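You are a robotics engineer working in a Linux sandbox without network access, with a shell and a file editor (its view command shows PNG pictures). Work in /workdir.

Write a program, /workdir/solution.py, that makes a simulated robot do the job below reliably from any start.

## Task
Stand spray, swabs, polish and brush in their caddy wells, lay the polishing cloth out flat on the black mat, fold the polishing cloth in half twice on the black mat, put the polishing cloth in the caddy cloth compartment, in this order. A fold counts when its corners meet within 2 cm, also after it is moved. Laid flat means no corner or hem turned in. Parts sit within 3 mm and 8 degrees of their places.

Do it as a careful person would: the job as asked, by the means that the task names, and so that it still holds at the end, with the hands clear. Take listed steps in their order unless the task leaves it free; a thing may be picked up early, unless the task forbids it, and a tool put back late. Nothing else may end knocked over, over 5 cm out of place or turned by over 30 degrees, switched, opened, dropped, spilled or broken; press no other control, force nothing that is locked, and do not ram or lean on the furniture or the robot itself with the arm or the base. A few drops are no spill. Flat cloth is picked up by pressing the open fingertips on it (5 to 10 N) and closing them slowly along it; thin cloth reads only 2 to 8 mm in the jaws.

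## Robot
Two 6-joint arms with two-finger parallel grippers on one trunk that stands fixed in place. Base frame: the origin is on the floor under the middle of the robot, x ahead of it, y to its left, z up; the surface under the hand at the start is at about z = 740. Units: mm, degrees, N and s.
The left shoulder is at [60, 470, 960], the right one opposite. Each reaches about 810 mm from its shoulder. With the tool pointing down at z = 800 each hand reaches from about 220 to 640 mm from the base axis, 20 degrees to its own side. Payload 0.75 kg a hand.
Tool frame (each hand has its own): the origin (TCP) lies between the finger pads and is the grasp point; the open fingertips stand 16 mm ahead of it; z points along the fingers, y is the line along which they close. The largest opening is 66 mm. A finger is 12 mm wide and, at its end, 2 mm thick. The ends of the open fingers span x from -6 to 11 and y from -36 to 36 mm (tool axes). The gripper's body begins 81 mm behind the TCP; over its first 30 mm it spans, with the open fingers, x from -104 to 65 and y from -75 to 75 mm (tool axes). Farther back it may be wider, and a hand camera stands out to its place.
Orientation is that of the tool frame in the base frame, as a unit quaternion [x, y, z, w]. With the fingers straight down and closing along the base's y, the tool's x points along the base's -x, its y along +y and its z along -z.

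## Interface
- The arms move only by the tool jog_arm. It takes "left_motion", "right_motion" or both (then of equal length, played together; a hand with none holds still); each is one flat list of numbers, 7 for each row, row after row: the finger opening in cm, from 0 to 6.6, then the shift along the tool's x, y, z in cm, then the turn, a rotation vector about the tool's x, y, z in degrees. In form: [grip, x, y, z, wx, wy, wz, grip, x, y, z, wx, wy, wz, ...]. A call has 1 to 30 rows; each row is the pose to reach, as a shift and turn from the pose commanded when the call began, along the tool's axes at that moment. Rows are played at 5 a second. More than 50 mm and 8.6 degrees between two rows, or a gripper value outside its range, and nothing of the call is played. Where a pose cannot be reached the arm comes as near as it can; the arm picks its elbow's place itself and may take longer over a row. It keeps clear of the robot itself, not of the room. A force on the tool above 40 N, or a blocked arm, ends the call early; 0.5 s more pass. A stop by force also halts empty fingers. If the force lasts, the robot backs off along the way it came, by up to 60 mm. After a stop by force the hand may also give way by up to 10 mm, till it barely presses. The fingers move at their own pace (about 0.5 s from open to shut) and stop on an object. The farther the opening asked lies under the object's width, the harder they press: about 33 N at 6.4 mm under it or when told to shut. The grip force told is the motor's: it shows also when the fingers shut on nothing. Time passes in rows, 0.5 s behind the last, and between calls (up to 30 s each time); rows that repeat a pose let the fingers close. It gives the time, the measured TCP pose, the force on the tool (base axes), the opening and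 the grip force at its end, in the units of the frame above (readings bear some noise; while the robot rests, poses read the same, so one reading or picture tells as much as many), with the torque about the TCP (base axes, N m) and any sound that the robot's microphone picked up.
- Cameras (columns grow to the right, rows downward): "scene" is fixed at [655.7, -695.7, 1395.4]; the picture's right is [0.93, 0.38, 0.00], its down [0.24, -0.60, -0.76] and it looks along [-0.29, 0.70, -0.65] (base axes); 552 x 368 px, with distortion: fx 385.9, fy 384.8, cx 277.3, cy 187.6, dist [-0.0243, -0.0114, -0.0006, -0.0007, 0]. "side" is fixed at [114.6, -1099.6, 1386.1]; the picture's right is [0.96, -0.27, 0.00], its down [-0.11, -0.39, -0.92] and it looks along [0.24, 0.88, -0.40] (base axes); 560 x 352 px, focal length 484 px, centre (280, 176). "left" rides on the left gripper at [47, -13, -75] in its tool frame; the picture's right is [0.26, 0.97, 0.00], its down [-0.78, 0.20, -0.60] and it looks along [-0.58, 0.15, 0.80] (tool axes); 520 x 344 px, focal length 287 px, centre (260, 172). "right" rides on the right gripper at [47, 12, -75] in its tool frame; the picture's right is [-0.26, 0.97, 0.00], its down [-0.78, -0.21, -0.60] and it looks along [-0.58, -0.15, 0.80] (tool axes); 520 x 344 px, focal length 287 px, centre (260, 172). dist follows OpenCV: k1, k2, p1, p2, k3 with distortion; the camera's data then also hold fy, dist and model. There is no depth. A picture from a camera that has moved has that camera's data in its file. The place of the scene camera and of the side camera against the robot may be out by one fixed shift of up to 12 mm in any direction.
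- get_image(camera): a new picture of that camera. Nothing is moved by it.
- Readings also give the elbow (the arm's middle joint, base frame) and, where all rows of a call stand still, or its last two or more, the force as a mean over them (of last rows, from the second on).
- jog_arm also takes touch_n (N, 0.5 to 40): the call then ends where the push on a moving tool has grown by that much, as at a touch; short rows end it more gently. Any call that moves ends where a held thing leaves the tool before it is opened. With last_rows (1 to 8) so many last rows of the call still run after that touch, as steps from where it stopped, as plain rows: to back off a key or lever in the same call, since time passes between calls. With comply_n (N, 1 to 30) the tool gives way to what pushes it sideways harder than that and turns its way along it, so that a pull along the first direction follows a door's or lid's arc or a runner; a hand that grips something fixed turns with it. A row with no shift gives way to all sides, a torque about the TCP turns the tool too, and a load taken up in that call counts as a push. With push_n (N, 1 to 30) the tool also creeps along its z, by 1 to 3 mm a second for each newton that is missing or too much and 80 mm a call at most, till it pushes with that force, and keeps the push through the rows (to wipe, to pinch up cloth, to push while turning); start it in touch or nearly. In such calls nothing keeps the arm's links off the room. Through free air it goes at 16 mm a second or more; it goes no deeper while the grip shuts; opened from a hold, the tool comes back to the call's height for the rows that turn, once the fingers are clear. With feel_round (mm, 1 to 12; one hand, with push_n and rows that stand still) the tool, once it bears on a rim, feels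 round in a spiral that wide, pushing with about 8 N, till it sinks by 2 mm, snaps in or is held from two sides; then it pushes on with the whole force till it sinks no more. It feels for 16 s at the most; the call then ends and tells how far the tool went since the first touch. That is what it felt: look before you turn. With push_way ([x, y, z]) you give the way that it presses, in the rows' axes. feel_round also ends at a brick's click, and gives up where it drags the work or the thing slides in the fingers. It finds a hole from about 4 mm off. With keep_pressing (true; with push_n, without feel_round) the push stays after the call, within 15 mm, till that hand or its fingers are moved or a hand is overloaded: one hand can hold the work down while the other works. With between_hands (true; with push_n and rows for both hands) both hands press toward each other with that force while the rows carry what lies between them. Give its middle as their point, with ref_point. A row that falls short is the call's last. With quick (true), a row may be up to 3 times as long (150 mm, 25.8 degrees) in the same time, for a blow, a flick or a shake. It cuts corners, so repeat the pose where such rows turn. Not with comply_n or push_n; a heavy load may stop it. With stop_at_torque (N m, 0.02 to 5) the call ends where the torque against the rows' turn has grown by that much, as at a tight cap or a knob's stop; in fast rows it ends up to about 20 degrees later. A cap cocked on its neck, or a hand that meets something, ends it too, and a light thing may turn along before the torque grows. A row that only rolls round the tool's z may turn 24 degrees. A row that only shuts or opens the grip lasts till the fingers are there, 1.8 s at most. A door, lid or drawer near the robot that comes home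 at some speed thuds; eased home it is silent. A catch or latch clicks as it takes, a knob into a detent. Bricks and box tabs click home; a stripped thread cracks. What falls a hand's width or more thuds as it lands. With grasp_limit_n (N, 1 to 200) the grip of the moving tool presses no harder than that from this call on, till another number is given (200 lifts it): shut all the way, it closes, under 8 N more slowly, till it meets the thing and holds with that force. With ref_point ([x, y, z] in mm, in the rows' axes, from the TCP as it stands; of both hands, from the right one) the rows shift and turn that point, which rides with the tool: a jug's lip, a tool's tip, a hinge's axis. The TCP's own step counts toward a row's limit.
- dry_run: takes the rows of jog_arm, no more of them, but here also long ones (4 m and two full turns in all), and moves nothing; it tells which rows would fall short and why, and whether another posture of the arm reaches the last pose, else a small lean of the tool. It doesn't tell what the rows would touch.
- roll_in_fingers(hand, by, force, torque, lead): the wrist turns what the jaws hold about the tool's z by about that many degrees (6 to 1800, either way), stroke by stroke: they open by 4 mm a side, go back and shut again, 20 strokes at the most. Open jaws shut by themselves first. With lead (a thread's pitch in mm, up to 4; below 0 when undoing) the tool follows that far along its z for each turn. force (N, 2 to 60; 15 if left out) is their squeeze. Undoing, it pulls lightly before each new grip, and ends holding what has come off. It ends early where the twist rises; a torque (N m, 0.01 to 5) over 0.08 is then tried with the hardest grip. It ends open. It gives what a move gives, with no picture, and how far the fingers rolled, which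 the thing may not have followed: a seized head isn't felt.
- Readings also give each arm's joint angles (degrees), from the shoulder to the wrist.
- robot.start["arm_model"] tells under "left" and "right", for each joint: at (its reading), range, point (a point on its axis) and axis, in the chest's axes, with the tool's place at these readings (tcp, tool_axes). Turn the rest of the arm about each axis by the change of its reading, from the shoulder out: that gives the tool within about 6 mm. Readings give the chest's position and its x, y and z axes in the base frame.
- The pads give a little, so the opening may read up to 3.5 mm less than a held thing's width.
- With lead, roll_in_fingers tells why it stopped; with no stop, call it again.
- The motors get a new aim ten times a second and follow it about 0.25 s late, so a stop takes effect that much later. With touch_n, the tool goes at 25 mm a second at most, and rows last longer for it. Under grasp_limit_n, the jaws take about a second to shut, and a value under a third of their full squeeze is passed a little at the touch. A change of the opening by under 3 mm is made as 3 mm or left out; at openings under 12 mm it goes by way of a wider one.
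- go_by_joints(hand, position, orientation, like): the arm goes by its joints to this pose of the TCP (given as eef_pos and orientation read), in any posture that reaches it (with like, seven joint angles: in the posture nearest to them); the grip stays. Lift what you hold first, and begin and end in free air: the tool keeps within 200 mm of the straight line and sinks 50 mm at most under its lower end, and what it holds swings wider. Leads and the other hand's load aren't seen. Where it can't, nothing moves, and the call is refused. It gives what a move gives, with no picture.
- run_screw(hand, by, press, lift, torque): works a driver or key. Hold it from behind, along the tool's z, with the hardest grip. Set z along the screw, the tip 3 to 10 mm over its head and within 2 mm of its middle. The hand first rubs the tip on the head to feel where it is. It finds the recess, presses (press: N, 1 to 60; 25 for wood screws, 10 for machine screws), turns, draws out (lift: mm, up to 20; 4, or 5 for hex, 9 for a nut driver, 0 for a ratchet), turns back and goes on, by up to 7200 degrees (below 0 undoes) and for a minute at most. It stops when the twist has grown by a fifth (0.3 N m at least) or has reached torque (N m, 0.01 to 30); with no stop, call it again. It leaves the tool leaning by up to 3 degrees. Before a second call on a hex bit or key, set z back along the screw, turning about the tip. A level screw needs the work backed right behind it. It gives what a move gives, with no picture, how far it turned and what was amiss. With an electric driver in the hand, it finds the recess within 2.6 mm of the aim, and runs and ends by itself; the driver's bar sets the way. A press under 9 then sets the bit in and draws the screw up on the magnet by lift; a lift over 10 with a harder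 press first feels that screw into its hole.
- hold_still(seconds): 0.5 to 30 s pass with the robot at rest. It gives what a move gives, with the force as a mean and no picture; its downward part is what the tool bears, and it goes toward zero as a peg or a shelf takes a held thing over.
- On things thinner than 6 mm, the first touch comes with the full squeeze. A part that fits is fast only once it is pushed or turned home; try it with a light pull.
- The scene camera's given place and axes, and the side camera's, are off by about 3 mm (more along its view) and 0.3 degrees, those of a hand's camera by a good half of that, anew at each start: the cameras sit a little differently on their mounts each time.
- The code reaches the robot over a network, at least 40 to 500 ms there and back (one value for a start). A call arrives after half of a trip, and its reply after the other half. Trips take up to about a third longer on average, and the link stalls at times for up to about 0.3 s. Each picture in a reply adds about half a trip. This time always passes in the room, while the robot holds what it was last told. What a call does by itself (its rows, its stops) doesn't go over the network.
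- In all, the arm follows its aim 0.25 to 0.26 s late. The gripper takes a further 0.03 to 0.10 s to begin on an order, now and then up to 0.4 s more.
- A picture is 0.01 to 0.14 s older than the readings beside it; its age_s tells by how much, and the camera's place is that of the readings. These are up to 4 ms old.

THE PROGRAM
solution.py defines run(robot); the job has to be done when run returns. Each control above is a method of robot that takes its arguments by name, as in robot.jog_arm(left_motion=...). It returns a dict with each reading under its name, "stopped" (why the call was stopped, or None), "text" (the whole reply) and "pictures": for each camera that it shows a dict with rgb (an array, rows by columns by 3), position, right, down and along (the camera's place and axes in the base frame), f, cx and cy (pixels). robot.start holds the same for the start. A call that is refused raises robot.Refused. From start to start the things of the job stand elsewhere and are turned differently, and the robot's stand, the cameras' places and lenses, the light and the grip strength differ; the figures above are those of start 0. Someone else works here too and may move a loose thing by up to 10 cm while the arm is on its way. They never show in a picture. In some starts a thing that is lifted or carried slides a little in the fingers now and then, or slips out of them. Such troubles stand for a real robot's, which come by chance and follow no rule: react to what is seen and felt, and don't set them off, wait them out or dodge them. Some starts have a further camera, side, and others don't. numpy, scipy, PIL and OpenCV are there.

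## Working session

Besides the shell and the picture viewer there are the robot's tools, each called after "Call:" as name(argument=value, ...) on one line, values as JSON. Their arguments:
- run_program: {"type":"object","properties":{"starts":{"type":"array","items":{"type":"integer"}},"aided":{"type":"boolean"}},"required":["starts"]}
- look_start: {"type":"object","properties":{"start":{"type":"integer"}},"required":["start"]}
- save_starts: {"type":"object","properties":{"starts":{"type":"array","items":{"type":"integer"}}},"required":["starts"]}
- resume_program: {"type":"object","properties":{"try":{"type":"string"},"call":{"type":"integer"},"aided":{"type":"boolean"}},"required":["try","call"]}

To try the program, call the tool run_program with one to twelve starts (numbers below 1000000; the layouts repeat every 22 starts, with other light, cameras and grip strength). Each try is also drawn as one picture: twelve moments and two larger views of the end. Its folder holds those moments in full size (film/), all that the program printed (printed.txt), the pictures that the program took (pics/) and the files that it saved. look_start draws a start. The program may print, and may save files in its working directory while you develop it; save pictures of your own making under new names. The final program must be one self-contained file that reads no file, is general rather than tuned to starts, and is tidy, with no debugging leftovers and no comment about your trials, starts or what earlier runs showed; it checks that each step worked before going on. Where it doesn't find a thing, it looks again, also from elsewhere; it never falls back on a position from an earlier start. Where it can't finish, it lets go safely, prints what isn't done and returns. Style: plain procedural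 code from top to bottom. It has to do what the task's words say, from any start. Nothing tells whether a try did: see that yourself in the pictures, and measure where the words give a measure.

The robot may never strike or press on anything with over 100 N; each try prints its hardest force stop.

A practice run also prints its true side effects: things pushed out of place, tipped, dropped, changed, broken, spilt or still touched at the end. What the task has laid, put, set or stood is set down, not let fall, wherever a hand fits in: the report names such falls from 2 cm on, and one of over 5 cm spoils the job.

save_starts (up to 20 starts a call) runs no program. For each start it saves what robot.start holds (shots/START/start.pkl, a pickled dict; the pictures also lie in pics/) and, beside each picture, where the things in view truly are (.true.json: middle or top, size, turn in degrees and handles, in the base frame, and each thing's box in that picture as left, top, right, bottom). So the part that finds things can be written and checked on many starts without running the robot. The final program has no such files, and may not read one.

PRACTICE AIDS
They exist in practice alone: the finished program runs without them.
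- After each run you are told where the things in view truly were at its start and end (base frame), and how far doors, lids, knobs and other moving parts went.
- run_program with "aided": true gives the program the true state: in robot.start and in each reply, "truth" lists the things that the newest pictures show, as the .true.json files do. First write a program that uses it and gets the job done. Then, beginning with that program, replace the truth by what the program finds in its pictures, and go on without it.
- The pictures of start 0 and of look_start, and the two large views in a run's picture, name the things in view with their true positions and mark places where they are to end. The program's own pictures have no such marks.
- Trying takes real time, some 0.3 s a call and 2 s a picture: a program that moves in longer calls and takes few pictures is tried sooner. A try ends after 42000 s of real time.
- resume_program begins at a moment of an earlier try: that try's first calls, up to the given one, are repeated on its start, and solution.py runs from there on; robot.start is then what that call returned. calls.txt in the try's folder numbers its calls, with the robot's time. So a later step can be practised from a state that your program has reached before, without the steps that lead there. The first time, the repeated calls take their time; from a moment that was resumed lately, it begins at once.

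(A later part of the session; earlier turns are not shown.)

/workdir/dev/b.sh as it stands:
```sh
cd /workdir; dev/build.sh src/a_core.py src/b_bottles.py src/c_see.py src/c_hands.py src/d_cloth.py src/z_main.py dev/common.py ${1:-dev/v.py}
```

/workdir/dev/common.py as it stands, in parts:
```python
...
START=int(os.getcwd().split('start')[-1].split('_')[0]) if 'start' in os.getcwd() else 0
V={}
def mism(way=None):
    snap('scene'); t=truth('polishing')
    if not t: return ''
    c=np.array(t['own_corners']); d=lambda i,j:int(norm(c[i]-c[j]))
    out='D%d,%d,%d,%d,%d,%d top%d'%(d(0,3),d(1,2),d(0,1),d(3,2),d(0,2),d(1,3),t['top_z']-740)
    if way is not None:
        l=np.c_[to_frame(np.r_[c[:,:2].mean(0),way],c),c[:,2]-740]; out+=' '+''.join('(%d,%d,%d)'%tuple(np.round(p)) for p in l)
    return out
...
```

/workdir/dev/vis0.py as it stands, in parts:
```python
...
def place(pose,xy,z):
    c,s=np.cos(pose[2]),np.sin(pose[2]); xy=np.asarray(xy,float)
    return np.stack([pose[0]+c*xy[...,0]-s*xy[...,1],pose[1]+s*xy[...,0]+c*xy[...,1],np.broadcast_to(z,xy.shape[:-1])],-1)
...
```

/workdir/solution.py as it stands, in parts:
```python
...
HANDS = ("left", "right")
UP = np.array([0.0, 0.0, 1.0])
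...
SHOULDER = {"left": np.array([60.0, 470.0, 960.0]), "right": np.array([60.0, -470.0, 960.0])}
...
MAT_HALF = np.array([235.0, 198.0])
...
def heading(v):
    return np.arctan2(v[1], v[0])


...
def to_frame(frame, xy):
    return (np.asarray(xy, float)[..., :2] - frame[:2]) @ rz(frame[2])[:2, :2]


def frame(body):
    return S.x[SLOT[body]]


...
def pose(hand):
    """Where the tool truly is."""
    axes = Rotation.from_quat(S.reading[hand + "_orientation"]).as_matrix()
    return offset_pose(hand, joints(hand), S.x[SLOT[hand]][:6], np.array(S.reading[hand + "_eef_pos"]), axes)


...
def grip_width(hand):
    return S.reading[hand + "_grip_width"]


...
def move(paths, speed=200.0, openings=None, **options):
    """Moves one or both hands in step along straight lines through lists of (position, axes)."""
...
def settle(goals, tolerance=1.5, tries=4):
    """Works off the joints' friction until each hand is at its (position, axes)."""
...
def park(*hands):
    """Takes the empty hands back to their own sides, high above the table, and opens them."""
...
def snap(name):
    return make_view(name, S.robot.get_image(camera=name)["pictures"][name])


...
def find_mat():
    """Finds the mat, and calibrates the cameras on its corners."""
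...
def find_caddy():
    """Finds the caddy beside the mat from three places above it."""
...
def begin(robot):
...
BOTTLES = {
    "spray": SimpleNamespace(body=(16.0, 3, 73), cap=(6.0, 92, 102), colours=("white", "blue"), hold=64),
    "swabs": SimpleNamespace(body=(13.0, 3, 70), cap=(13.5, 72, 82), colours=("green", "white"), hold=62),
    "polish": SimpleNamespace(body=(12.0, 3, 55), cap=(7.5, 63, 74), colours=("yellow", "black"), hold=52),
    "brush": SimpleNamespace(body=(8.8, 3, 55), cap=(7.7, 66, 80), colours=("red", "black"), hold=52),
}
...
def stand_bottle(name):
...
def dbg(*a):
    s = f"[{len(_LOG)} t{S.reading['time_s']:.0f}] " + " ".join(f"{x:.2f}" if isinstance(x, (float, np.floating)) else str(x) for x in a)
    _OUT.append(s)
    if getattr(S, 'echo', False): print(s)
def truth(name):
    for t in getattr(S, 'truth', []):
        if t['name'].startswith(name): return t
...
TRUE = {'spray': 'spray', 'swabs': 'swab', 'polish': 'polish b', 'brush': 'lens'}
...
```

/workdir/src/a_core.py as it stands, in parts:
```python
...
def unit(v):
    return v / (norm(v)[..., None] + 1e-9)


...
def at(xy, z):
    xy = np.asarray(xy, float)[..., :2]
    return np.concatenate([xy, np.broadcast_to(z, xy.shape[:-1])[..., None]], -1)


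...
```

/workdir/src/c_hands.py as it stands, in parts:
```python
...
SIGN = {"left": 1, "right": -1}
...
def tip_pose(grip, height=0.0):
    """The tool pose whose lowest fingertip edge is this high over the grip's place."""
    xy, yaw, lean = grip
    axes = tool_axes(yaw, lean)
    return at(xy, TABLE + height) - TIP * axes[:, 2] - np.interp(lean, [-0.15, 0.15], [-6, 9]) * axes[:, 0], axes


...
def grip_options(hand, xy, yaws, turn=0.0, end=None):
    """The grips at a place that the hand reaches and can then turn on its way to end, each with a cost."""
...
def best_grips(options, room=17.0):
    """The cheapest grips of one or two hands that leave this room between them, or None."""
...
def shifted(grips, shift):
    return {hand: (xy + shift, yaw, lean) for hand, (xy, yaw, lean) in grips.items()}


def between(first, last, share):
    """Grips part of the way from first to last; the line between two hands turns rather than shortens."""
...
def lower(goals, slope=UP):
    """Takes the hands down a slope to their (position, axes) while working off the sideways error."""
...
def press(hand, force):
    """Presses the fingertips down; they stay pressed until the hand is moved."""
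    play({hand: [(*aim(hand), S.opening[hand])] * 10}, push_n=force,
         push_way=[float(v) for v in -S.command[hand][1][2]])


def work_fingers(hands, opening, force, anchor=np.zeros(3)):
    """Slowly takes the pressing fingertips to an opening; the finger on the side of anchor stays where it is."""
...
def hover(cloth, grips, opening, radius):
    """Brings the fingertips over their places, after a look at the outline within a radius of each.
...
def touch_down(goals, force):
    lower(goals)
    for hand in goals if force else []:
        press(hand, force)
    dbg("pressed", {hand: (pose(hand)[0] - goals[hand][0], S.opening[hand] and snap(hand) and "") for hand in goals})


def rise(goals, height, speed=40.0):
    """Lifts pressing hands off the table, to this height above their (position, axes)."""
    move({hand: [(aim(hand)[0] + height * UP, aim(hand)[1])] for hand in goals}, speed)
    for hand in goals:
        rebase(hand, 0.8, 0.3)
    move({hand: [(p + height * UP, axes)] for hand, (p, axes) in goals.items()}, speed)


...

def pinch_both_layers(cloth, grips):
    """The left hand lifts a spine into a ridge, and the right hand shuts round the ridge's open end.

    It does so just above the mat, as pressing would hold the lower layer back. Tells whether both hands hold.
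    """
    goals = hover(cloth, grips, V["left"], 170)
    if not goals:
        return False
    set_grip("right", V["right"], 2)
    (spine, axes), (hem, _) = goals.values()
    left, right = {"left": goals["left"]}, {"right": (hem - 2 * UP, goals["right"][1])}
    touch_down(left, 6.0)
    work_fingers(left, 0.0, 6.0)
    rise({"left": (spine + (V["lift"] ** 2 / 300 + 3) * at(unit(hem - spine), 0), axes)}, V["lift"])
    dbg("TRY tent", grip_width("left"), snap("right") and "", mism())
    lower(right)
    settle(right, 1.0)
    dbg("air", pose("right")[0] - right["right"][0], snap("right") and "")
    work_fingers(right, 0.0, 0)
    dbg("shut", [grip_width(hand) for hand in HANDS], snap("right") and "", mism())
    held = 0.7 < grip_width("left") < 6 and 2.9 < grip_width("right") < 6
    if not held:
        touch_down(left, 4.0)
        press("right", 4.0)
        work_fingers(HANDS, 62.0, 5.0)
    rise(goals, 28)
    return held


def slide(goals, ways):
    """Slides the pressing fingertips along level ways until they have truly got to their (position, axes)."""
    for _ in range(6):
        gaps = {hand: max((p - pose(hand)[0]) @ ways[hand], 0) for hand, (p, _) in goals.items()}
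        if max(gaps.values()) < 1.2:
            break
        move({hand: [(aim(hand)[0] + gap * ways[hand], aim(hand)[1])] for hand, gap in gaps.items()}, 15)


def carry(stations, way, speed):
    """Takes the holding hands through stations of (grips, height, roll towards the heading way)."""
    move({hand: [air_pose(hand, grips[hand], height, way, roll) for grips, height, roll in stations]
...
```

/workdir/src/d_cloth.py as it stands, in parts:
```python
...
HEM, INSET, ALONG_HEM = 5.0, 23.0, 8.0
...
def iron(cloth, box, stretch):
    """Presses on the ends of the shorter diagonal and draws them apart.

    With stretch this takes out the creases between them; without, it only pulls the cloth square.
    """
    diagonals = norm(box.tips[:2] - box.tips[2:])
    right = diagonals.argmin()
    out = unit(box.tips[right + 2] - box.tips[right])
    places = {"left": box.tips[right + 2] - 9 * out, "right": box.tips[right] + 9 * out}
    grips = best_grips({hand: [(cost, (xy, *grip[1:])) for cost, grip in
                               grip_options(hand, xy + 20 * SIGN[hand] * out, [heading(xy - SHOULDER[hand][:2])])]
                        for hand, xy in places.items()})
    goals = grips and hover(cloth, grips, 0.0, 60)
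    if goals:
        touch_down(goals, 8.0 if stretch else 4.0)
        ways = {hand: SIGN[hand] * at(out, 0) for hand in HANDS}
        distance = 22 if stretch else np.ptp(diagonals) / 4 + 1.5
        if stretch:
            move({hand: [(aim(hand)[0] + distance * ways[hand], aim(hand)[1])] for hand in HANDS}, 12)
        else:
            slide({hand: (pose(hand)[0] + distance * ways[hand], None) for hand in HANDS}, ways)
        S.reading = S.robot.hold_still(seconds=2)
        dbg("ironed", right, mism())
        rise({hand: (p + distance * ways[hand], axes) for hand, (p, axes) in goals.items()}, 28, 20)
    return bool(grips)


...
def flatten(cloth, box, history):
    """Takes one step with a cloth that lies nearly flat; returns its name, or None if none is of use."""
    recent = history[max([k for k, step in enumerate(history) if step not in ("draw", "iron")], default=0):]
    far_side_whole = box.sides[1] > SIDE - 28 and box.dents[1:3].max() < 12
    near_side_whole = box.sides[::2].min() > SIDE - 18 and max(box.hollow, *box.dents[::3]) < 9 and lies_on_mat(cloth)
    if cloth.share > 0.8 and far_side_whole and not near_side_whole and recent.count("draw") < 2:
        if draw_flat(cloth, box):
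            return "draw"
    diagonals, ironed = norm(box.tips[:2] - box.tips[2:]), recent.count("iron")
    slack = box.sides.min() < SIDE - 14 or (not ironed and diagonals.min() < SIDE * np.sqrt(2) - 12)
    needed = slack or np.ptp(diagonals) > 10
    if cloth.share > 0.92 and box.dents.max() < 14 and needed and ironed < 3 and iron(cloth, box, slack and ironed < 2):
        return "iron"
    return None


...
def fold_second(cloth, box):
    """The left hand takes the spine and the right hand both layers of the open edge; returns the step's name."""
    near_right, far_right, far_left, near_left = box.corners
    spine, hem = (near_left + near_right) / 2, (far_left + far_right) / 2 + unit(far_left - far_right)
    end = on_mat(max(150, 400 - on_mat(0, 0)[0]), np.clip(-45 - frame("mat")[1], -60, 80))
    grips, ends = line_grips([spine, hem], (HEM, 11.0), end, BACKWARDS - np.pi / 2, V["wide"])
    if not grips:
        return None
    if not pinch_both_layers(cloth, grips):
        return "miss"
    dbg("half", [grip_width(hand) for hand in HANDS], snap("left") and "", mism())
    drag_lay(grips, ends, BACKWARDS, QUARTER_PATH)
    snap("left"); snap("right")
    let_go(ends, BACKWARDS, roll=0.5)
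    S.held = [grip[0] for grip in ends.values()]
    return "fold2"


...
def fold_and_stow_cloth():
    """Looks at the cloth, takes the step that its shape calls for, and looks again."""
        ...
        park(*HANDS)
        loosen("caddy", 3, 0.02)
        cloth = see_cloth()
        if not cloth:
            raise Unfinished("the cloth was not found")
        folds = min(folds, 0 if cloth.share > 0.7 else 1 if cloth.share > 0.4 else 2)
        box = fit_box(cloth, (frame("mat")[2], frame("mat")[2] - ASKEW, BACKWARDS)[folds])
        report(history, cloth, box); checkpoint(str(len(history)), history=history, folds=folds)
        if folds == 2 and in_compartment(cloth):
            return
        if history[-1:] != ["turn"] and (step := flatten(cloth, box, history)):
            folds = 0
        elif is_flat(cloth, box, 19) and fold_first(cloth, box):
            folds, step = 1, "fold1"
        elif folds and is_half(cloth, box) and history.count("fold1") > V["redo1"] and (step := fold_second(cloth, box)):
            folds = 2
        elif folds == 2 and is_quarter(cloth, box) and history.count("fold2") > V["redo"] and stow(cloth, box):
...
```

```bash
cd /workdir && cp src/d_cloth.py dev/bak_d_cloth_036.py && cp src/c_hands.py dev/bak_c_hands_036.py && python - <<'E'
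p='src/d_cloth.py'; s=open(p).read()
def rep(a,b):
    global s
    assert s.count(a)==1,(s.count(a),a)
    s=s.replace(a,b)
rep('''    places = {"left": box.tips[right + 2] - 9 * out, "right": box.tips[right] + 9 * out}
    grips = best_grips({hand: [(cost, (xy, *grip[1:])) for cost, grip in
                               grip_options(hand, xy + 20 * SIGN[hand] * out, [heading(xy - SHOULDER[hand][:2])])]
                        for hand, xy in places.items()})
''','''    options = {hand: [] for hand in HANDS}
    for hand, inset in product(HANDS, (9,) if stretch else (9, 25, 45)):
        xy = box.tips[right + 1 + SIGN[hand]] - inset * SIGN[hand] * out
        end = xy + (20 if stretch else 8) * SIGN[hand] * out
        options[hand] += [(cost + inset, (xy, *grip[1:]))
                          for cost, grip in grip_options(hand, end, [heading(xy - SHOULDER[hand][:2])])[:2]]
    grips = best_grips(options)
''')
rep("np.ptp(diagonals) > 10","np.ptp(diagonals) > V['square']")
rep("(HEM, 11.0), end","(HEM + 2, V['inset']), end")
open(p,'w').write(s)
p='src/c_hands.py'; s=open(p).read()
a=s.index('def pinch_both_layers'); b=s.index('def slide(')
s=s[:a]+'''def pinch_both_layers(cloth, grips):
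    """The right hand pinches a spine up into a ridge and carries the ridge on, pinch by pinch, to the open edge.

    So both layers bend at the same place. The left hand then takes the spine. Tells whether both hands hold.
    """
    spine, (hem, yaw, lean) = grips["left"][0], grips["right"]
    first = best_grips({"right": grip_options("right", spine, [yaw])})
    goals = first and hover(cloth, first, V["first"], 170)
    if not goals:
        return False
    shift = (goals["right"][0] - tip_pose(first["right"])[0])[:2]
    touch_down(goals, 6.0)
    work_fingers(goals, 0.0, 6.0)
    rise(goals, 6)
    widths = [grip_width("right")]
    for share in np.linspace(0, 1, V["count"] + 1)[1:]:
        work_fingers(goals, V["open"], 0)
        goals = {"right": tip_pose(shifted(between(first, {"right": grips["right"]}, share), shift)["right"], V["h"])}
        move({"right": [(goals["right"][0] + 5 * UP, goals["right"][1])]}, 60)
        settle(goals, 1.2)
        dbg("air", pose("right")[0] - goals["right"][0], snap("right") and "")
        work_fingers(goals, 0.0, 0)
        dbg("step", grip_width("right"), snap("right") and "", mism())
        widths.append(grip_width("right"))
    dbg("TRY walk", widths, mism())
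    left = 2.9 < grip_width("right") < 6 and hover(cloth, {"left": grips["left"]}, V["open"], 70)
    if left:
        left = {"left": (left["left"][0] - 1.5 * UP, left["left"][1])}
        lower(left)
        settle(left, 1.2)
        snap("left")
        work_fingers(left, 0.0, 0)
        goals.update(left)
    dbg("shut", [grip_width(hand) for hand in HANDS], mism())
    held = bool(left) and 0.7 < grip_width("left") < 6
    if not held:
        work_fingers(goals, 20.0, 0)
        for hand in goals:
            press(hand, 5.0)
        work_fingers(goals, 62.0, 5.0)
    rise(goals, 28)
    return held


'''+s[b:]
open(p,'w').write(s)
E
cat > dev/v.py <<'E'
STARTS=[319+22*k for k in range(12)]
def variant(k):
    V.update(steps=11,redo=0,redo1=0,by='corner',wide=8,inset=13.0,square=[8,8,30][k//4],first=[60.0,36.0][k%4==3],count=[6,4,3,5][k%4],open=[44.0,36.0][k%4==3],h=[7,5,6][k//4])
    dbg('variant',{k:V[k] for k in ('first','count','open','h','square')})
def stop_here(history,cloth,box): return history[-1:] in (['fold2'],['miss'])
def run(robot):
    begin(robot); variant(STARTS.index(START))
    park(*HANDS); find_mat(); find_caddy(); snap('scene')
    near={n:truth(TRUE[n]) and (np.abs(to_frame(frame('mat'),truth(TRUE[n])['centre']))<MAT_HALF+45).all() for n in BOTTLES}
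    for n in BOTTLES:
        if near[n]: stand_bottle(n)
    fold_and_stow_cloth()
E
sed -i 's/        if folds == 2 and in_compartment(cloth):/        if stop_here(history, cloth, box) or folds == 2 and in_compartment(cloth):/' src/d_cloth.py; echo "def stop_here(*a): return False" >> dev/common.py
cat > dev/m.sh <<'E'
cd /workdir; sh dev/b.sh $V >/dev/null; sed -i "s/^STARTS=/STARTS=[$(echo $@ | tr ' ' ,)]+/" solution.py; python dev/t_mock.py $@ 2>&1 | cut -c1-170 | head -${H:-40}; sh dev/b.sh $V
E
sh dev/m.sh 11 3
```

```text
== 11
   pull
   laid 360 {'left': (array([320.,  30.]), array([-91.,   0.])), 'right': (array([ 341., -248.]), array([101.,   0.]))}
   draw raw_flat 65.79 {'left': (([-30. , 134.1]), ([65.9, -2.4])), 'right': (([ -14. , -134.1]), ([65.5, -4.2]))}
   laid 205 {'left': (array([438.,  75.]), array([-93.,   0.])), 'right': (array([ 422., -211.]), array([87.,  0.]))}
   laid 190 {'left': (array([344., -54.]), array([-32.,  24.])), 'right': (array([ 453., -123.]), array([-32.,   0.]))}
   t 297 calls 187 cpu 5
== 3
   pull
   laid 360 {'left': (array([306.,  28.]), array([-62.,   0.])), 'right': (array([ 483., -176.]), array([143.,   0.]))}
   draw raw_flat 65.66 {'left': (([-14. , 134.4]), ([65.6,  6.3])), 'right': (([ -14. , -134.4]), ([65.2,  5.1]))}
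   laid 205 {'left': (array([443., 123.]), array([-85.,   0.])), 'right': (array([ 467., -163.]), array([95.,  0.]))}
   laid 190 {'left': (array([353., -26.]), array([-24.,  24.])), 'right': (array([471., -79.]), array([-24.,   0.]))}
   t 286 calls 178 cpu 5
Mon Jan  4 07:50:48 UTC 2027
```

```bash
cd /workdir && python - <<'E'
p='src/c_hands.py'; s=open(p).read()
a=s.index('    left = 2.9 < grip_width("right") < 6 and hover'); b=s.index('    if not held:\n        work_fingers(goals, 20.0, 0)')
s=s[:a]+'''    held = 2.9 < grip_width("right") < 6
    if held:
        p, axes = goals["left"] = tip_pose(shifted(grips, shift)["left"], 4.5)
        back = p + 45 * UP - 20 * at(unit(hem - spine), 0)
        move({"left": [(back - 110 * axes[:, 2] + [40, 130, 0], axes), (back, axes)]}, openings={"left": V["open"]})
        lower({"left": (p, axes)}, (back - p) / 45)
        settle({"left": (p, axes)}, 1.2)
        dbg("left", pose("left")[0] - p, snap("left") and "")
        work_fingers(["left"], 0.0, 0)
        held = 0.7 < grip_width("left") < 6
    dbg("shut", [grip_width(hand) for hand in HANDS], mism())
'''+s[b:]
open(p,'w').write(s)
E
sh dev/m.sh 11 3 0 9 20; grep -n "close\|trunk\|TRUNK" dev/mock.py | cut -c1-220
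```

```text
== 11
   pull
   laid 360 {'left': (array([320.,  30.]), array([-91.,   0.])), 'right': (array([ 341., -248.]), array([101.,   0.]))}
   draw raw_flat 65.79 {'left': (([-30. , 134.1]), ([65.9, -2.4])), 'right': (([ -14. , -134.1]), ([65.5, -4.2]))}
   laid 205 {'left': (array([438.,  75.]), array([-93.,   0.])), 'right': (array([ 422., -211.]), array([87.,  0.]))}
   laid 190 {'left': (array([344., -54.]), array([-32.,  24.])), 'right': (array([ 453., -123.]), array([-32.,   0.]))}
   t 297 calls 187 cpu 5
== 3
   pull
   laid 360 {'left': (array([306.,  28.]), array([-62.,   0.])), 'right': (array([ 483., -176.]), array([143.,   0.]))}
   draw raw_flat 65.66 {'left': (([-14. , 134.4]), ([65.6,  6.3])), 'right': (([ -14. , -134.4]), ([65.2,  5.1]))}
   laid 205 {'left': (array([443., 123.]), array([-85.,   0.])), 'right': (array([ 467., -163.]), array([95.,  0.]))}
   laid 190 {'left': (array([353., -26.]), array([-24.,  24.])), 'right': (array([471., -79.]), array([-24.,   0.]))}
   t 285 calls 178 cpu 4
== 0
   pull
   laid 360 {'left': (array([309.,  30.]), array([-64.,   0.])), 'right': (array([ 457., -205.]), array([134.,   0.]))}
   draw raw_flat 65.78 {'left': (([-30. , 134.2]), ([66. , -2.6])), 'right': (([ -14. , -134.2]), ([65.4, -4.2]))}
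   laid 205 {'left': (array([446.,  84.]), array([-93.,   0.])), 'right': (array([ 430., -202.]), array([87.,  0.]))}
   laid 190 {'left': (array([347., -44.]), array([-32.,  24.])), 'right': (array([ 457., -114.]), array([-32.,   0.]))}
   t 277 calls 175 cpu 5
== 9
   pull
   laid 360 {'left': (array([313.,  25.]), array([-76.,   0.])), 'right': (array([ 404., -238.]), array([115.,   0.]))}
   draw raw_flat 65.79 {'left': (([-46. , 134.2]), ([65.5, -2.8])), 'right': (([ -14. , -134.2]), ([65.8, -4.4]))}
   laid 205 {'left': (array([441.,  60.]), array([-93.,   0.])), 'right': (array([ 426., -226.]), array([87.,  0.]))}
   laid 190 {'left': (array([346., -68.]), array([-32.,  24.])), 'right': (array([ 456., -138.]), array([-32.,   0.]))}
   t 298 calls 189 cpu 5
== 20
   pull
   laid 360 {'left': (array([343.,  29.]), array([-92.,   0.])), 'right': (array([ 400., -211.]), array([119.,   0.]))}
   draw raw_flat 65.73 {'left': (([-46. , 134.1]), ([66. , -1.3])), 'right': (([ -14. , -134.1]), ([65.4, -3.2]))}
   laid 205 {'left': (array([451.,  66.]), array([-92.,   0.])), 'right': (array([ 442., -221.]), array([88.,  0.]))}
   laid 190 {'left': (array([347., -64.]), array([-31.,  24.])), 'right': (array([ 457., -132.]), array([-31.,   0.]))}
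   t 296 calls 187 cpu 5
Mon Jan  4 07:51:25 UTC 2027
20:                    if (p-200*a[:,2])[0]<218 and abs((p-200*a[:,2])[1])<300 and (p-200*a[:,2])[2]<1045: warn.add('trunk '+h)
24:                if G['hand_gap'](*s.P.values())<19: warn.add('hands close %d'%(G['hand_gap'](*s.P.values())//2*2))
```

Call:
run_program(starts=[319,341,363,385,407,429,451,473,495,517,539,561], aided=true)

```text
start 319: the program ran to its end; ended at 499 s after 338 calls; force stops 0; side effects: none; picture: runs/037_start319/film.png
truly, at the start (base frame, mm): spray bottle middle [332.0, 174.0, 791.0], turned 32.0 degrees; swab tube middle [333.0, 430.0, 781.0], turned -113.0 degrees; polish bottle middle [333.0, 301.0, 777.0], turned -166.0 degrees; lens brush middle [298.0, 376.0, 780.0], turned -84.0 degrees; polishing cloth middle [520.0, -192.0, 753.0], its own corners [[526.0, -79.0, 741.0], [533.0, -176.0, 741.0], [573.0, -352.0, 741.0], [392.0, -190.0, 741.0]], 37% lying open; black mat top [471.0, -85.0, 740.0], turned -93.0 degrees; caddy cloth compartment top [489.0, 220.0, 744.0], turned -93.0 degrees; disc care caddy middle [492.0, 260.0, 753.0], turned -93.0 degrees
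truly, at the end (base frame, mm): spray bottle middle [332.0, 174.0, 791.0], turned 32.0 degrees; swab tube middle [333.0, 430.0, 781.0], turned -113.0 degrees; polish bottle middle [333.0, 301.0, 777.0], turned -166.0 degrees; lens brush middle [298.0, 376.0, 780.0], turned -84.0 degrees; polishing cloth middle [396.0, -100.0, 744.0], its own corners [[526.0, -19.0, 744.0], [363.0, -250.0, 746.0], [360.0, -251.0, 741.0], [528.0, -10.0, 742.0]], 47% lying open; black mat top [471.0, -85.0, 740.0], turned -93.0 degrees; caddy cloth compartment top [489.0, 220.0, 744.0], turned -93.0 degrees; disc care caddy middle [492.0, 260.0, 753.0], turned -93.0 degrees

start 341: the program ran to its end; ended at 507 s after 328 calls; force stops 0; side effects: none; picture: runs/037_start341/film.png
truly, at the start (base frame, mm): spray bottle middle [332.0, 174.0, 791.0], turned 32.0 degrees; swab tube middle [333.0, 430.0, 781.0], turned -113.0 degrees; polish bottle middle [333.0, 301.0, 777.0], turned -166.0 degrees; lens brush middle [298.0, 376.0, 780.0], turned -84.0 degrees; polishing cloth middle [520.0, -192.0, 753.0], its own corners [[526.0, -79.0, 741.0], [533.0, -176.0, 741.0], [573.0, -352.0, 741.0], [392.0, -190.0, 741.0]], 37% lying open; black mat top [471.0, -85.0, 740.0], turned -93.0 degrees; caddy cloth compartment top [489.0, 220.0, 744.0], turned -93.0 degrees; disc care caddy middle [492.0, 260.0, 753.0], turned -93.0 degrees
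truly, at the end (base frame, mm): spray bottle middle [332.0, 174.0, 791.0], turned 32.0 degrees; swab tube middle [333.0, 430.0, 781.0], turned -113.0 degrees; polish bottle middle [333.0, 301.0, 777.0], turned -166.0 degrees; lens brush middle [298.0, 376.0, 780.0], turned -84.0 degrees; polishing cloth middle [450.0, -109.0, 747.0], its own corners [[586.0, -51.0, 743.0], [367.0, -230.0, 746.0], [363.0, -233.0, 741.0], [586.0, -47.0, 742.0]], 40% lying open; black mat top [471.0, -85.0, 740.0], turned -93.0 degrees; caddy cloth compartment top [489.0, 220.0, 744.0], turned -93.0 degrees; disc care caddy middle [492.0, 260.0, 753.0], turned -93.0 degrees

start 363: the program ran to its end; ended at 501 s after 316 calls; force stops 0; side effects: none; picture: runs/037_start363/film.png
truly, at the start (base frame, mm): spray bottle middle [332.0, 174.0, 791.0], turned 32.0 degrees; swab tube middle [333.0, 430.0, 781.0], turned -113.0 degrees; polish bottle middle [333.0, 301.0, 777.0], turned -166.0 degrees; lens brush middle [298.0, 376.0, 780.0], turned -84.0 degrees; polishing cloth middle [520.0, -191.0, 753.0], its own corners [[526.0, -79.0, 741.0], [533.0, -176.0, 741.0], [574.0, -352.0, 741.0], [392.0, -190.0, 741.0]], 37% lying open; black mat top [471.0, -85.0, 740.0], turned -93.0 degrees; caddy cloth compartment top [489.0, 220.0, 744.0], turned -93.0 degrees; disc care caddy middle [491.0, 260.0, 753.0], turned -93.0 degrees
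truly, at the end (base frame, mm): spray bottle middle [332.0, 174.0, 791.0], turned 32.0 degrees; swab tube middle [333.0, 430.0, 781.0], turned -113.0 degrees; polish bottle middle [333.0, 301.0, 777.0], turned -166.0 degrees; lens brush middle [298.0, 376.0, 780.0], turned -84.0 degrees; polishing cloth middle [456.0, -111.0, 746.0], its own corners [[596.0, -55.0, 742.0], [377.0, -240.0, 744.0], [376.0, -242.0, 741.0], [596.0, -48.0, 742.0]], 43% lying open; black mat top [471.0, -85.0, 740.0], turned -93.0 degrees; caddy cloth compartment top [489.0, 220.0, 744.0], turned -93.0 degrees; disc care caddy middle [491.0, 260.0, 753.0], turned -93.0 degrees

start 385: the program ran to its end; ended at 454 s after 341 calls; force stops 0; side effects: none; picture: runs/037_start385/film.png
truly, at the start (base frame, mm): spray bottle middle [332.0, 174.0, 791.0], turned 32.0 degrees; swab tube middle [333.0, 430.0, 781.0], turned -113.0 degrees; polish bottle middle [333.0, 301.0, 777.0], turned -166.0 degrees; lens brush middle [298.0, 376.0, 780.0], turned -84.0 degrees; polishing cloth middle [520.0, -192.0, 753.0], its own corners [[526.0, -79.0, 741.0], [533.0, -176.0, 741.0], [573.0, -352.0, 741.0], [392.0, -190.0, 741.0]], 37% lying open; black mat top [471.0, -85.0, 740.0], turned -93.0 degrees; caddy cloth compartment top [489.0, 220.0, 744.0], turned -93.0 degrees; disc care caddy middle [492.0, 260.0, 753.0], turned -93.0 degrees
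truly, at the end (base frame, mm): spray bottle middle [332.0, 174.0, 791.0], turned 32.0 degrees; swab tube middle [333.0, 430.0, 781.0], turned -113.0 degrees; polish bottle middle [333.0, 301.0, 777.0], turned -166.0 degrees; lens brush middle [298.0, 376.0, 780.0], turned -84.0 degrees; polishing cloth middle [465.0, -110.0, 744.0], its own corners [[589.0, -9.0, 742.0], [443.0, -264.0, 745.0], [438.0, -268.0, 741.0], [586.0, -10.0, 741.0]], 43% lying open; black mat top [471.0, -85.0, 740.0], turned -93.0 degrees; caddy cloth compartment top [489.0, 220.0, 744.0], turned -93.0 degrees; disc care caddy middle [492.0, 260.0, 753.0], turned -93.0 degrees

start 407: the program ran to its end; ended at 531 s after 360 calls; force stops 0; side effects: none; picture: runs/037_start407/film.png
truly, at the start (base frame, mm): spray bottle middle [332.0, 174.0, 791.0], turned 32.0 degrees; swab tube middle [333.0, 430.0, 781.0], turned -113.0 degrees; polish bottle middle [333.0, 301.0, 777.0], turned -166.0 degrees; lens brush middle [298.0, 376.0, 780.0], turned -84.0 degrees; polishing cloth middle [520.0, -192.0, 753.0], its own corners [[526.0, -79.0, 741.0], [533.0, -176.0, 741.0], [573.0, -352.0, 741.0], [392.0, -190.0, 741.0]], 37% lying open; black mat top [471.0, -85.0, 740.0], turned -93.0 degrees; caddy cloth compartment top [489.0, 220.0, 744.0], turned -93.0 degrees; disc care caddy middle [492.0, 260.0, 753.0], turned -93.0 degrees
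truly, at the end (base frame, mm): spray bottle middle [332.0, 174.0, 791.0], turned 32.0 degrees; swab tube middle [333.0, 430.0, 781.0], turned -113.0 degrees; polish bottle middle [333.0, 301.0, 777.0], turned -166.0 degrees; lens brush middle [298.0, 376.0, 780.0], turned -84.0 degrees; polishing cloth middle [378.0, -70.0, 744.0], its own corners [[312.0, -138.0, 741.0], [305.0, -139.0, 749.0], [302.0, -138.0, 743.0], [306.0, -134.0, 741.0]], 26% lying open; black mat top [471.0, -85.0, 740.0], turned -93.0 degrees; caddy cloth compartment top [489.0, 220.0, 744.0], turned -93.0 degrees; disc care caddy middle [492.0, 260.0, 753.0], turned -93.0 degrees

start 429: the program ran to its end; ended at 494 s after 341 calls; force stops 0; side effects: none; picture: runs/037_start429/film.png
truly, at the start (base frame, mm): spray bottle middle [332.0, 174.0, 791.0], turned 32.0 degrees; swab tube middle [333.0, 430.0, 781.0], turned -113.0 degrees; polish bottle middle [333.0, 301.0, 777.0], turned -166.0 degrees; lens brush middle [298.0, 376.0, 780.0], turned -84.0 degrees; polishing cloth middle [520.0, -192.0, 753.0], its own corners [[526.0, -79.0, 741.0], [533.0, -176.0, 741.0], [573.0, -352.0, 741.0], [392.0, -190.0, 741.0]], 37% lying open; black mat top [471.0, -85.0, 740.0], turned -93.0 degrees; caddy cloth compartment top [489.0, 220.0, 744.0], turned -93.0 degrees; disc care caddy middle [492.0, 260.0, 753.0], turned -93.0 degrees
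truly, at the end (base frame, mm): spray bottle middle [332.0, 174.0, 791.0], turned 32.0 degrees; swab tube middle [333.0, 430.0, 781.0], turned -113.0 degrees; polish bottle middle [333.0, 301.0, 777.0], turned -166.0 degrees; lens brush middle [298.0, 376.0, 780.0], turned -84.0 degrees; polishing cloth middle [365.0, -65.0, 744.0], its own corners [[304.0, -154.0, 741.0], [292.0, -116.0, 751.0], [289.0, -117.0, 747.0], [295.0, -147.0, 741.0]], 29% lying open; black mat top [471.0, -85.0, 740.0], turned -93.0 degrees; caddy cloth compartment top [489.0, 220.0, 744.0], turned -93.0 degrees; disc care caddy middle [492.0, 260.0, 753.0], turned -93.0 degrees

start 451: the program ran to its end; ended at 514 s after 351 calls; force stops 0; side effects: none; picture: runs/037_start451/film.png
truly, at the start (base frame, mm): spray bottle middle [332.0, 174.0, 791.0], turned 32.0 degrees; swab tube middle [333.0, 430.0, 781.0], turned -113.0 degrees; polish bottle middle [333.0, 301.0, 777.0], turned -166.0 degrees; lens brush middle [298.0, 376.0, 780.0], turned -84.0 degrees; polishing cloth middle [520.0, -191.0, 753.0], its own corners [[526.0, -79.0, 741.0], [533.0, -176.0, 741.0], [574.0, -352.0, 741.0], [392.0, -190.0, 741.0]], 37% lying open; black mat top [471.0, -85.0, 740.0], turned -93.0 degrees; caddy cloth compartment top [489.0, 220.0, 744.0], turned -93.0 degrees; disc care caddy middle [491.0, 260.0, 753.0], turned -93.0 degrees
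truly, at the end (base frame, mm): spray bottle middle [332.0, 174.0, 791.0], turned 32.0 degrees; swab tube middle [333.0, 430.0, 781.0], turned -113.0 degrees; polish bottle middle [333.0, 301.0, 777.0], turned -166.0 degrees; lens brush middle [298.0, 376.0, 780.0], turned -84.0 degrees; polishing cloth middle [468.0, -140.0, 747.0], its own corners [[600.0, -54.0, 743.0], [414.0, -277.0, 746.0], [412.0, -279.0, 741.0], [600.0, -54.0, 741.0]], 41% lying open; black mat top [471.0, -85.0, 740.0], turned -93.0 degrees; caddy cloth compartment top [489.0, 220.0, 744.0], turned -93.0 degrees; disc care caddy middle [491.0, 260.0, 753.0], turned -93.0 degrees

start 473: the program ran to its end; ended at 491 s after 330 calls; force stops 0; side effects: none; picture: runs/037_start473/film.png
truly, at the start (base frame, mm): spray bottle middle [332.0, 174.0, 791.0], turned 32.0 degrees; swab tube middle [333.0, 430.0, 781.0], turned -113.0 degrees; polish bottle middle [333.0, 301.0, 777.0], turned -166.0 degrees; lens brush middle [298.0, 376.0, 780.0], turned -84.0 degrees; polishing cloth middle [520.0, -191.0, 753.0], its own corners [[526.0, -79.0, 741.0], [533.0, -176.0, 741.0], [574.0, -352.0, 741.0], [392.0, -190.0, 741.0]], 37% lying open; black mat top [471.0, -85.0, 740.0], turned -93.0 degrees; caddy cloth compartment top [489.0, 220.0, 744.0], turned -93.0 degrees; disc care caddy middle [491.0, 260.0, 753.0], turned -93.0 degrees
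truly, at the end (base frame, mm): spray bottle middle [332.0, 174.0, 791.0], turned 32.0 degrees; swab tube middle [333.0, 430.0, 781.0], turned -113.0 degrees; polish bottle middle [333.0, 301.0, 777.0], turned -166.0 degrees; lens brush middle [298.0, 376.0, 780.0], turned -84.0 degrees; polishing cloth middle [454.0, -138.0, 745.0], its own corners [[565.0, -30.0, 741.0], [435.0, -294.0, 743.0], [461.0, -294.0, 743.0], [557.0, -14.0, 742.0]], 44% lying open; black mat top [471.0, -85.0, 740.0], turned -93.0 degrees; caddy cloth compartment top [489.0, 220.0, 744.0], turned -93.0 degrees; disc care caddy middle [491.0, 260.0, 753.0], turned -93.0 degrees

start 495: the program ran to its end; ended at 609 s after 360 calls; force stops 0; side effects: none; picture: runs/037_start495/film.png
truly, at the start (base frame, mm): spray bottle middle [332.0, 174.0, 791.0], turned 32.0 degrees; swab tube middle [333.0, 430.0, 781.0], turned -113.0 degrees; polish bottle middle [333.0, 301.0, 777.0], turned -166.0 degrees; lens brush middle [298.0, 376.0, 780.0], turned -84.0 degrees; polishing cloth middle [520.0, -192.0, 753.0], its own corners [[526.0, -79.0, 741.0], [533.0, -176.0, 741.0], [573.0, -352.0, 741.0], [392.0, -190.0, 741.0]], 37% lying open; black mat top [471.0, -85.0, 740.0], turned -93.0 degrees; caddy cloth compartment top [489.0, 220.0, 744.0], turned -93.0 degrees; disc care caddy middle [492.0, 260.0, 753.0], turned -93.0 degrees
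truly, at the end (base frame, mm): spray bottle middle [332.0, 174.0, 791.0], turned 32.0 degrees; swab tube middle [333.0, 430.0, 781.0], turned -113.0 degrees; polish bottle middle [333.0, 301.0, 777.0], turned -166.0 degrees; lens brush middle [298.0, 376.0, 780.0], turned -84.0 degrees; polishing cloth middle [367.0, -43.0, 743.0], its own corners [[296.0, -111.0, 741.0], [291.0, -105.0, 749.0], [288.0, -106.0, 743.0], [287.0, -107.0, 741.0]], 26% lying open; black mat top [471.0, -85.0, 740.0], turned -93.0 degrees; caddy cloth compartment top [489.0, 220.0, 744.0], turned -93.0 degrees; disc care caddy middle [492.0, 260.0, 753.0], turned -93.0 degrees

start 517: the program ran to its end; ended at 628 s after 353 calls; force stops 0; side effects: none; picture: runs/037_start517/film.png
truly, at the start (base frame, mm): spray bottle middle [332.0, 174.0, 791.0], turned 32.0 degrees; swab tube middle [333.0, 430.0, 781.0], turned -113.0 degrees; polish bottle middle [333.0, 301.0, 777.0], turned -166.0 degrees; lens brush middle [298.0, 376.0, 780.0], turned -84.0 degrees; polishing cloth middle [520.0, -192.0, 753.0], its own corners [[526.0, -79.0, 741.0], [533.0, -176.0, 741.0], [573.0, -352.0, 741.0], [392.0, -190.0, 741.0]], 37% lying open; black mat top [471.0, -85.0, 740.0], turned -93.0 degrees; caddy cloth compartment top [489.0, 220.0, 744.0], turned -93.0 degrees; disc care caddy middle [492.0, 260.0, 753.0], turned -93.0 degrees
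truly, at the end (base frame, mm): spray bottle middle [332.0, 174.0, 791.0], turned 32.0 degrees; swab tube middle [333.0, 430.0, 781.0], turned -113.0 degrees; polish bottle middle [333.0, 301.0, 777.0], turned -166.0 degrees; lens brush middle [298.0, 376.0, 780.0], turned -84.0 degrees; polishing cloth middle [358.0, -44.0, 744.0], its own corners [[282.0, -101.0, 741.0], [273.0, -101.0, 749.0], [270.0, -99.0, 743.0], [274.0, -93.0, 741.0]], 26% lying open; black mat top [471.0, -85.0, 740.0], turned -93.0 degrees; caddy cloth compartment top [489.0, 220.0, 744.0], turned -93.0 degrees; disc care caddy middle [492.0, 260.0, 753.0], turned -93.0 degrees

start 539: the program ran to its end; ended at 508 s after 317 calls; force stops 0; side effects: none; picture: runs/037_start539/film.png
truly, at the start (base frame, mm): spray bottle middle [332.0, 174.0, 791.0], turned 32.0 degrees; swab tube middle [333.0, 430.0, 781.0], turned -113.0 degrees; polish bottle middle [333.0, 301.0, 777.0], turned -166.0 degrees; lens brush middle [298.0, 376.0, 780.0], turned -84.0 degrees; polishing cloth middle [520.0, -192.0, 753.0], its own corners [[526.0, -79.0, 741.0], [533.0, -176.0, 741.0], [573.0, -352.0, 741.0], [392.0, -190.0, 741.0]], 37% lying open; black mat top [471.0, -85.0, 740.0], turned -93.0 degrees; caddy cloth compartment top [489.0, 220.0, 744.0], turned -93.0 degrees; disc care caddy middle [492.0, 260.0, 753.0], turned -93.0 degrees
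truly, at the end (base frame, mm): spray bottle middle [332.0, 174.0, 791.0], turned 32.0 degrees; swab tube middle [333.0, 430.0, 781.0], turned -113.0 degrees; polish bottle middle [333.0, 301.0, 777.0], turned -166.0 degrees; lens brush middle [298.0, 376.0, 780.0], turned -84.0 degrees; polishing cloth middle [415.0, -100.0, 744.0], its own corners [[544.0, -13.0, 743.0], [387.0, -250.0, 745.0], [383.0, -250.0, 741.0], [543.0, -11.0, 742.0]], 47% lying open; black mat top [471.0, -85.0, 740.0], turned -93.0 degrees; caddy cloth compartment top [489.0, 220.0, 744.0], turned -93.0 degrees; disc care caddy middle [492.0, 260.0, 753.0], turned -93.0 degrees

start 561: the program ran to its end; ended at 498 s after 327 calls; force stops 0; side effects: none; picture: runs/037_start561/film.png
truly, at the start (base frame, mm): spray bottle middle [332.0, 174.0, 791.0], turned 32.0 degrees; swab tube middle [333.0, 430.0, 781.0], turned -113.0 degrees; polish bottle middle [333.0, 301.0, 777.0], turned -166.0 degrees; lens brush middle [298.0, 376.0, 780.0], turned -84.0 degrees; polishing cloth middle [520.0, -192.0, 753.0], its own corners [[526.0, -79.0, 741.0], [533.0, -176.0, 741.0], [573.0, -352.0, 741.0], [392.0, -190.0, 741.0]], 37% lying open; black mat top [471.0, -85.0, 740.0], turned -93.0 degrees; caddy cloth compartment top [489.0, 220.0, 744.0], turned -93.0 degrees; disc care caddy middle [492.0, 260.0, 753.0], turned -93.0 degrees
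truly, at the end (base frame, mm): spray bottle middle [332.0, 174.0, 791.0], turned 32.0 degrees; swab tube middle [333.0, 430.0, 781.0], turned -113.0 degrees; polish bottle middle [333.0, 301.0, 777.0], turned -166.0 degrees; lens brush middle [298.0, 376.0, 780.0], turned -84.0 degrees; polishing cloth middle [456.0, -143.0, 746.0], its own corners [[588.0, -59.0, 742.0], [409.0, -295.0, 744.0], [409.0, -291.0, 741.0], [587.0, -53.0, 742.0]], 41% lying open; black mat top [471.0, -85.0, 740.0], turned -93.0 degrees; caddy cloth compartment top [489.0, 220.0, 744.0], turned -93.0 degrees; disc care caddy middle [492.0, 260.0, 753.0], turned -93.0 degrees
```

```bash
cd /workdir; for d in runs/037_start*; do echo "== ${d#*start} $(grep -o '{.first.*' $d/dbg.txt | tr -d "' ")  $(grep '] SEE' $d/dbg.txt | tail -3 | head -1 | sed -E 's/.*SEE ([a-z]+) .* (D[0-9,]+).*/\1 \2/')"; grep '] SEE fold1' $d/dbg.txt | sed -E 's/.* (D[0-9,]+) top[0-9]+ ([^ ]+).*/  \1 \2/'; grep '] step' $d/dbg.txt | sed -E 's/.*step ([0-9.]+)0 +D([0-9]+,[0-9]+,[0-9]+,[0-9]+).* top([0-9]+)/ \1:\2^\3/' | tr -d '\n'; echo; grep -E '] (shut|SEE fold2|   REPLY)' $d/dbg.txt | tail -2 | sed -E 's/^[^]]*\] //; s/\|.*//' | grep -E "fold2|D[0-9]|REPLY" | cut -c1-170; done
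```

```text
== 319 {first:60.0,count:6,open:44.0,h:7,square:8}  iron D291,290,293,291,403,421
  D4,7,293,298,295,296 (3,146,3)(1,-147,5)(-5,-149,1)(1,150,1)
 6.1:4,5,290,295^20 3.2:3,6,277,281^28 2.9:7,6,250,259^46 2.9:11,4,244,254^38 7.5:11,5,271,283^37 7.5:13,5,263,276^36
shut [66.1, 7.5] D13,5,263,276,265,274 top36
== 341 {first:60.0,count:4,open:44.0,h:7,square:8}  iron D293,290,295,292,405,422
  D5,5,297,297,294,300 (4,147,3)(0,-150,3)(-4,-147,1)(1,151,2)
 3.1:5,4,289,290^35 3.5:5,4,274,280^36 3.2:5,4,265,270^41 3.2:5,9,246,256^42
shut [0.0, 3.2] D5,9,246,256,253,249 top42
== 363 {first:60.0,count:3,open:44.0,h:7,square:8}  iron D293,288,295,292,406,421
  D7,5,298,298,293,302 (3,147,2)(1,-151,2)(-2,-147,1)(-2,152,2)
 2.9:6,3,289,291^28 3.1:7,3,283,287^29 3.1:7,6,262,270^40
   REPLY None ["right hand out of reach, approached as far as the arm can: row 2 (row 2: the arm would meet the robot's body; short by 6.0 mm and 0.0 degrees)"]
shut [0.0, 3.1] D7,6,262,270,267,265 top40
== 385 {first:36.0,count:5,open:36.0,h:7,square:8}  iron D294,290,294,292,407,420
  D3,5,297,298,296,299 (4,148,2)(0,-149,3)(-5,-149,1)(1,150,1)
 0.0:3,4,296,298^21 2.2:3,3,295,298^16 5.5:2,4,292,295^26 4.8:1,6,290,295^25 3.8:1,7,287,291^26
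   REPLY stopped in row 8 (right hand): the held thing left the tool; the commanded pose is now the measured one []
shut [0.0, 3.8] D1,7,287,291,291,286 top26
== 407 {first:60.0,count:6,open:44.0,h:5,square:8}  iron D293,289,295,293,406,422
  D5,6,296,297,294,299 (5,147,2)(1,-150,3)(-6,-148,1)(0,150,1)
 7.9:5,5,291,295^18 3.5:5,5,279,282^28 4.1:4,4,275,278^31 3.1:5,4,239,244^47 3.3:3,5,254,258^40 3.2:2,5,221,223^37
   REPLY stopped in row 2 (left hand): the held thing left the tool; the commanded pose is now the measured one []
SEE fold2 s0.27 157x156 S150,147,152,143 d5,7,3,4 h1 o0.26 D7,6,10,6,10,9 top13 (-6,1,1)(1,2,9)(4,1,3)(0,-3,1) 
== 429 {first:60.0,count:4,open:44.0,h:5,square:8}  iron D294,290,295,294,410,421
  D5,3,296,298,295,299 (4,147,4)(-2,-149,3)(-5,-148,1)(2,150,1)
 3.0:5,4,290,292^28 3.4:5,4,282,286^31 3.0:4,5,259,265^31 3.0:3,4,249,252^30
shut [1.9, 3.0] D3,4,249,251,249,251 top33
SEE fold2 s0.29 159x184 S130,175,147,146 d6,28,9,6 h11 o0.29 D11,5,41,31,40,32 top18 (-7,21,1)(2,-18,11)(5,-17,7)(1,13,1) 
== 451 {first:60.0,count:3,open:44.0,h:5,square:8}  iron D296,294,296,298,420,417
  D2,5,296,298,298,296 (4,149,3)(-2,-147,6)(-4,-150,1)(3,148,1)
 6.8:2,5,293,296^32 7.1:2,5,291,295^36 8.2:2,5,289,291^40
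   REPLY None ["right hand out of reach, approached as far as the arm can: row 1 (row 1: the arm would meet the robot's body; short by 5.0 mm and 0.0 degrees)"]
shut [66.0, 8.2] D2,5,289,291,292,288 top40
== 473 {first:36.0,count:5,open:36.0,h:5,square:8}  iron D295,290,296,293,409,422
  D14,26,296,298,284,310 (8,142,4)(-18,-154,3)(5,-143,4)(5,155,2)
 2.1:12,26,296,297^20 2.5:12,26,295,297^21 8.8:12,26,294,296^20 2.7:12,26,291,293^20 2.7:13,25,286,291^22
   REPLY stopped in row 7 (right hand): the held thing left the tool; the commanded pose is now the measured one []
shut [65.9, 2.7] D13,25,286,291,280,297 top22
== 495 {first:60.0,count:6,open:44.0,h:6,square:30}  iron D291,288,295,289,402,421
  D6,5,297,298,293,301 (4,147,2)(-1,-151,3)(-4,-147,1)(0,151,2)
 2.8:5,4,290,292^28 3.6:6,4,283,287^31 3.0:5,4,274,277^35 3.0:5,4,260,262^35 3.2:4,4,252,255^34 4.0:2,4,248,250^34
shut [2.4, 4.0] D3,5,248,251,249,250 top37
SEE fold2 s0.27 156x156 S149,149,153,145 d4,3,4,3 h1 o0.26 D9,6,11,2,9,9 top12 (-6,3,1)(0,-2,9)(3,-1,3)(4,0,1) 
== 517 {first:60.0,count:4,open:44.0,h:6,square:30}  iron D294,288,295,293,406,422
  D4,4,297,298,295,300 (5,147,2)(-2,-150,3)(-6,-148,1)(3,151,2)
 3.4:5,4,287,292^24 3.3:4,3,270,273^35 3.8:3,3,258,260^39 4.3:2,4,273,275^35
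shut [2.5, 4.3] D2,4,273,274,273,274 top36
SEE fold2 s0.26 157x155 S149,145,151,143 d4,10,3,3 h1 o0.26 D11,7,12,7,12,11 top13 (-8,1,1)(1,3,9)(5,1,3)(2,-5,1) 
== 539 {first:60.0,count:3,open:44.0,h:6,square:30}  iron D296,289,293,293,407,421
  D3,6,295,297,295,297 (5,147,2)(0,-149,3)(-7,-148,1)(2,149,1)
 3.7:4,4,288,291^26 3.2:3,5,268,272^37 3.0:1,6,249,252^38
   REPLY None ["right hand out of reach, approached as far as the arm can: row 1 (row 1: the arm would meet the robot's body; short by 6.0 mm and 0.0 degrees)"]
shut [0.0, 3.0] D2,6,249,252,251,250 top38
== 561 {first:36.0,count:5,open:36.0,h:6,square:30}  iron D293,287,295,292,404,422
  D7,7,296,298,293,301 (4,146,2)(1,-150,3)(-4,-147,1)(-1,151,2)
 0.0:7,5,296,299^24 2.9:7,4,295,298^22 2.9:6,4,295,297^24 3.2:6,4,295,297^24 2.9:5,5,295,295^23
shut [66.1, 2.9] D5,5,295,295,292,298 top23
```

```bash
cd /workdir && python dev/near.py view/a.png 6 60,0,460,344 0.6 right runs/037_start495:air runs/037_start319:air runs/037_start341:air runs/037_start451:air runs/037_start539:air; python dev/near.py view/b.png 7 60,0,460,344 0.514 left $(for s in 341 363 539 429 407 495 517; do echo runs/037_start$s:left; done); python -c "
import cv2,numpy as np; a,b=cv2.imread('view/a.png'),cv2.imread('view/b.png'); cv2.imwrite('view/a.png',np.vstack([a,cv2.resize(b,(a.shape[1],b.shape[0]))]))"
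```

```text
(no output)
```

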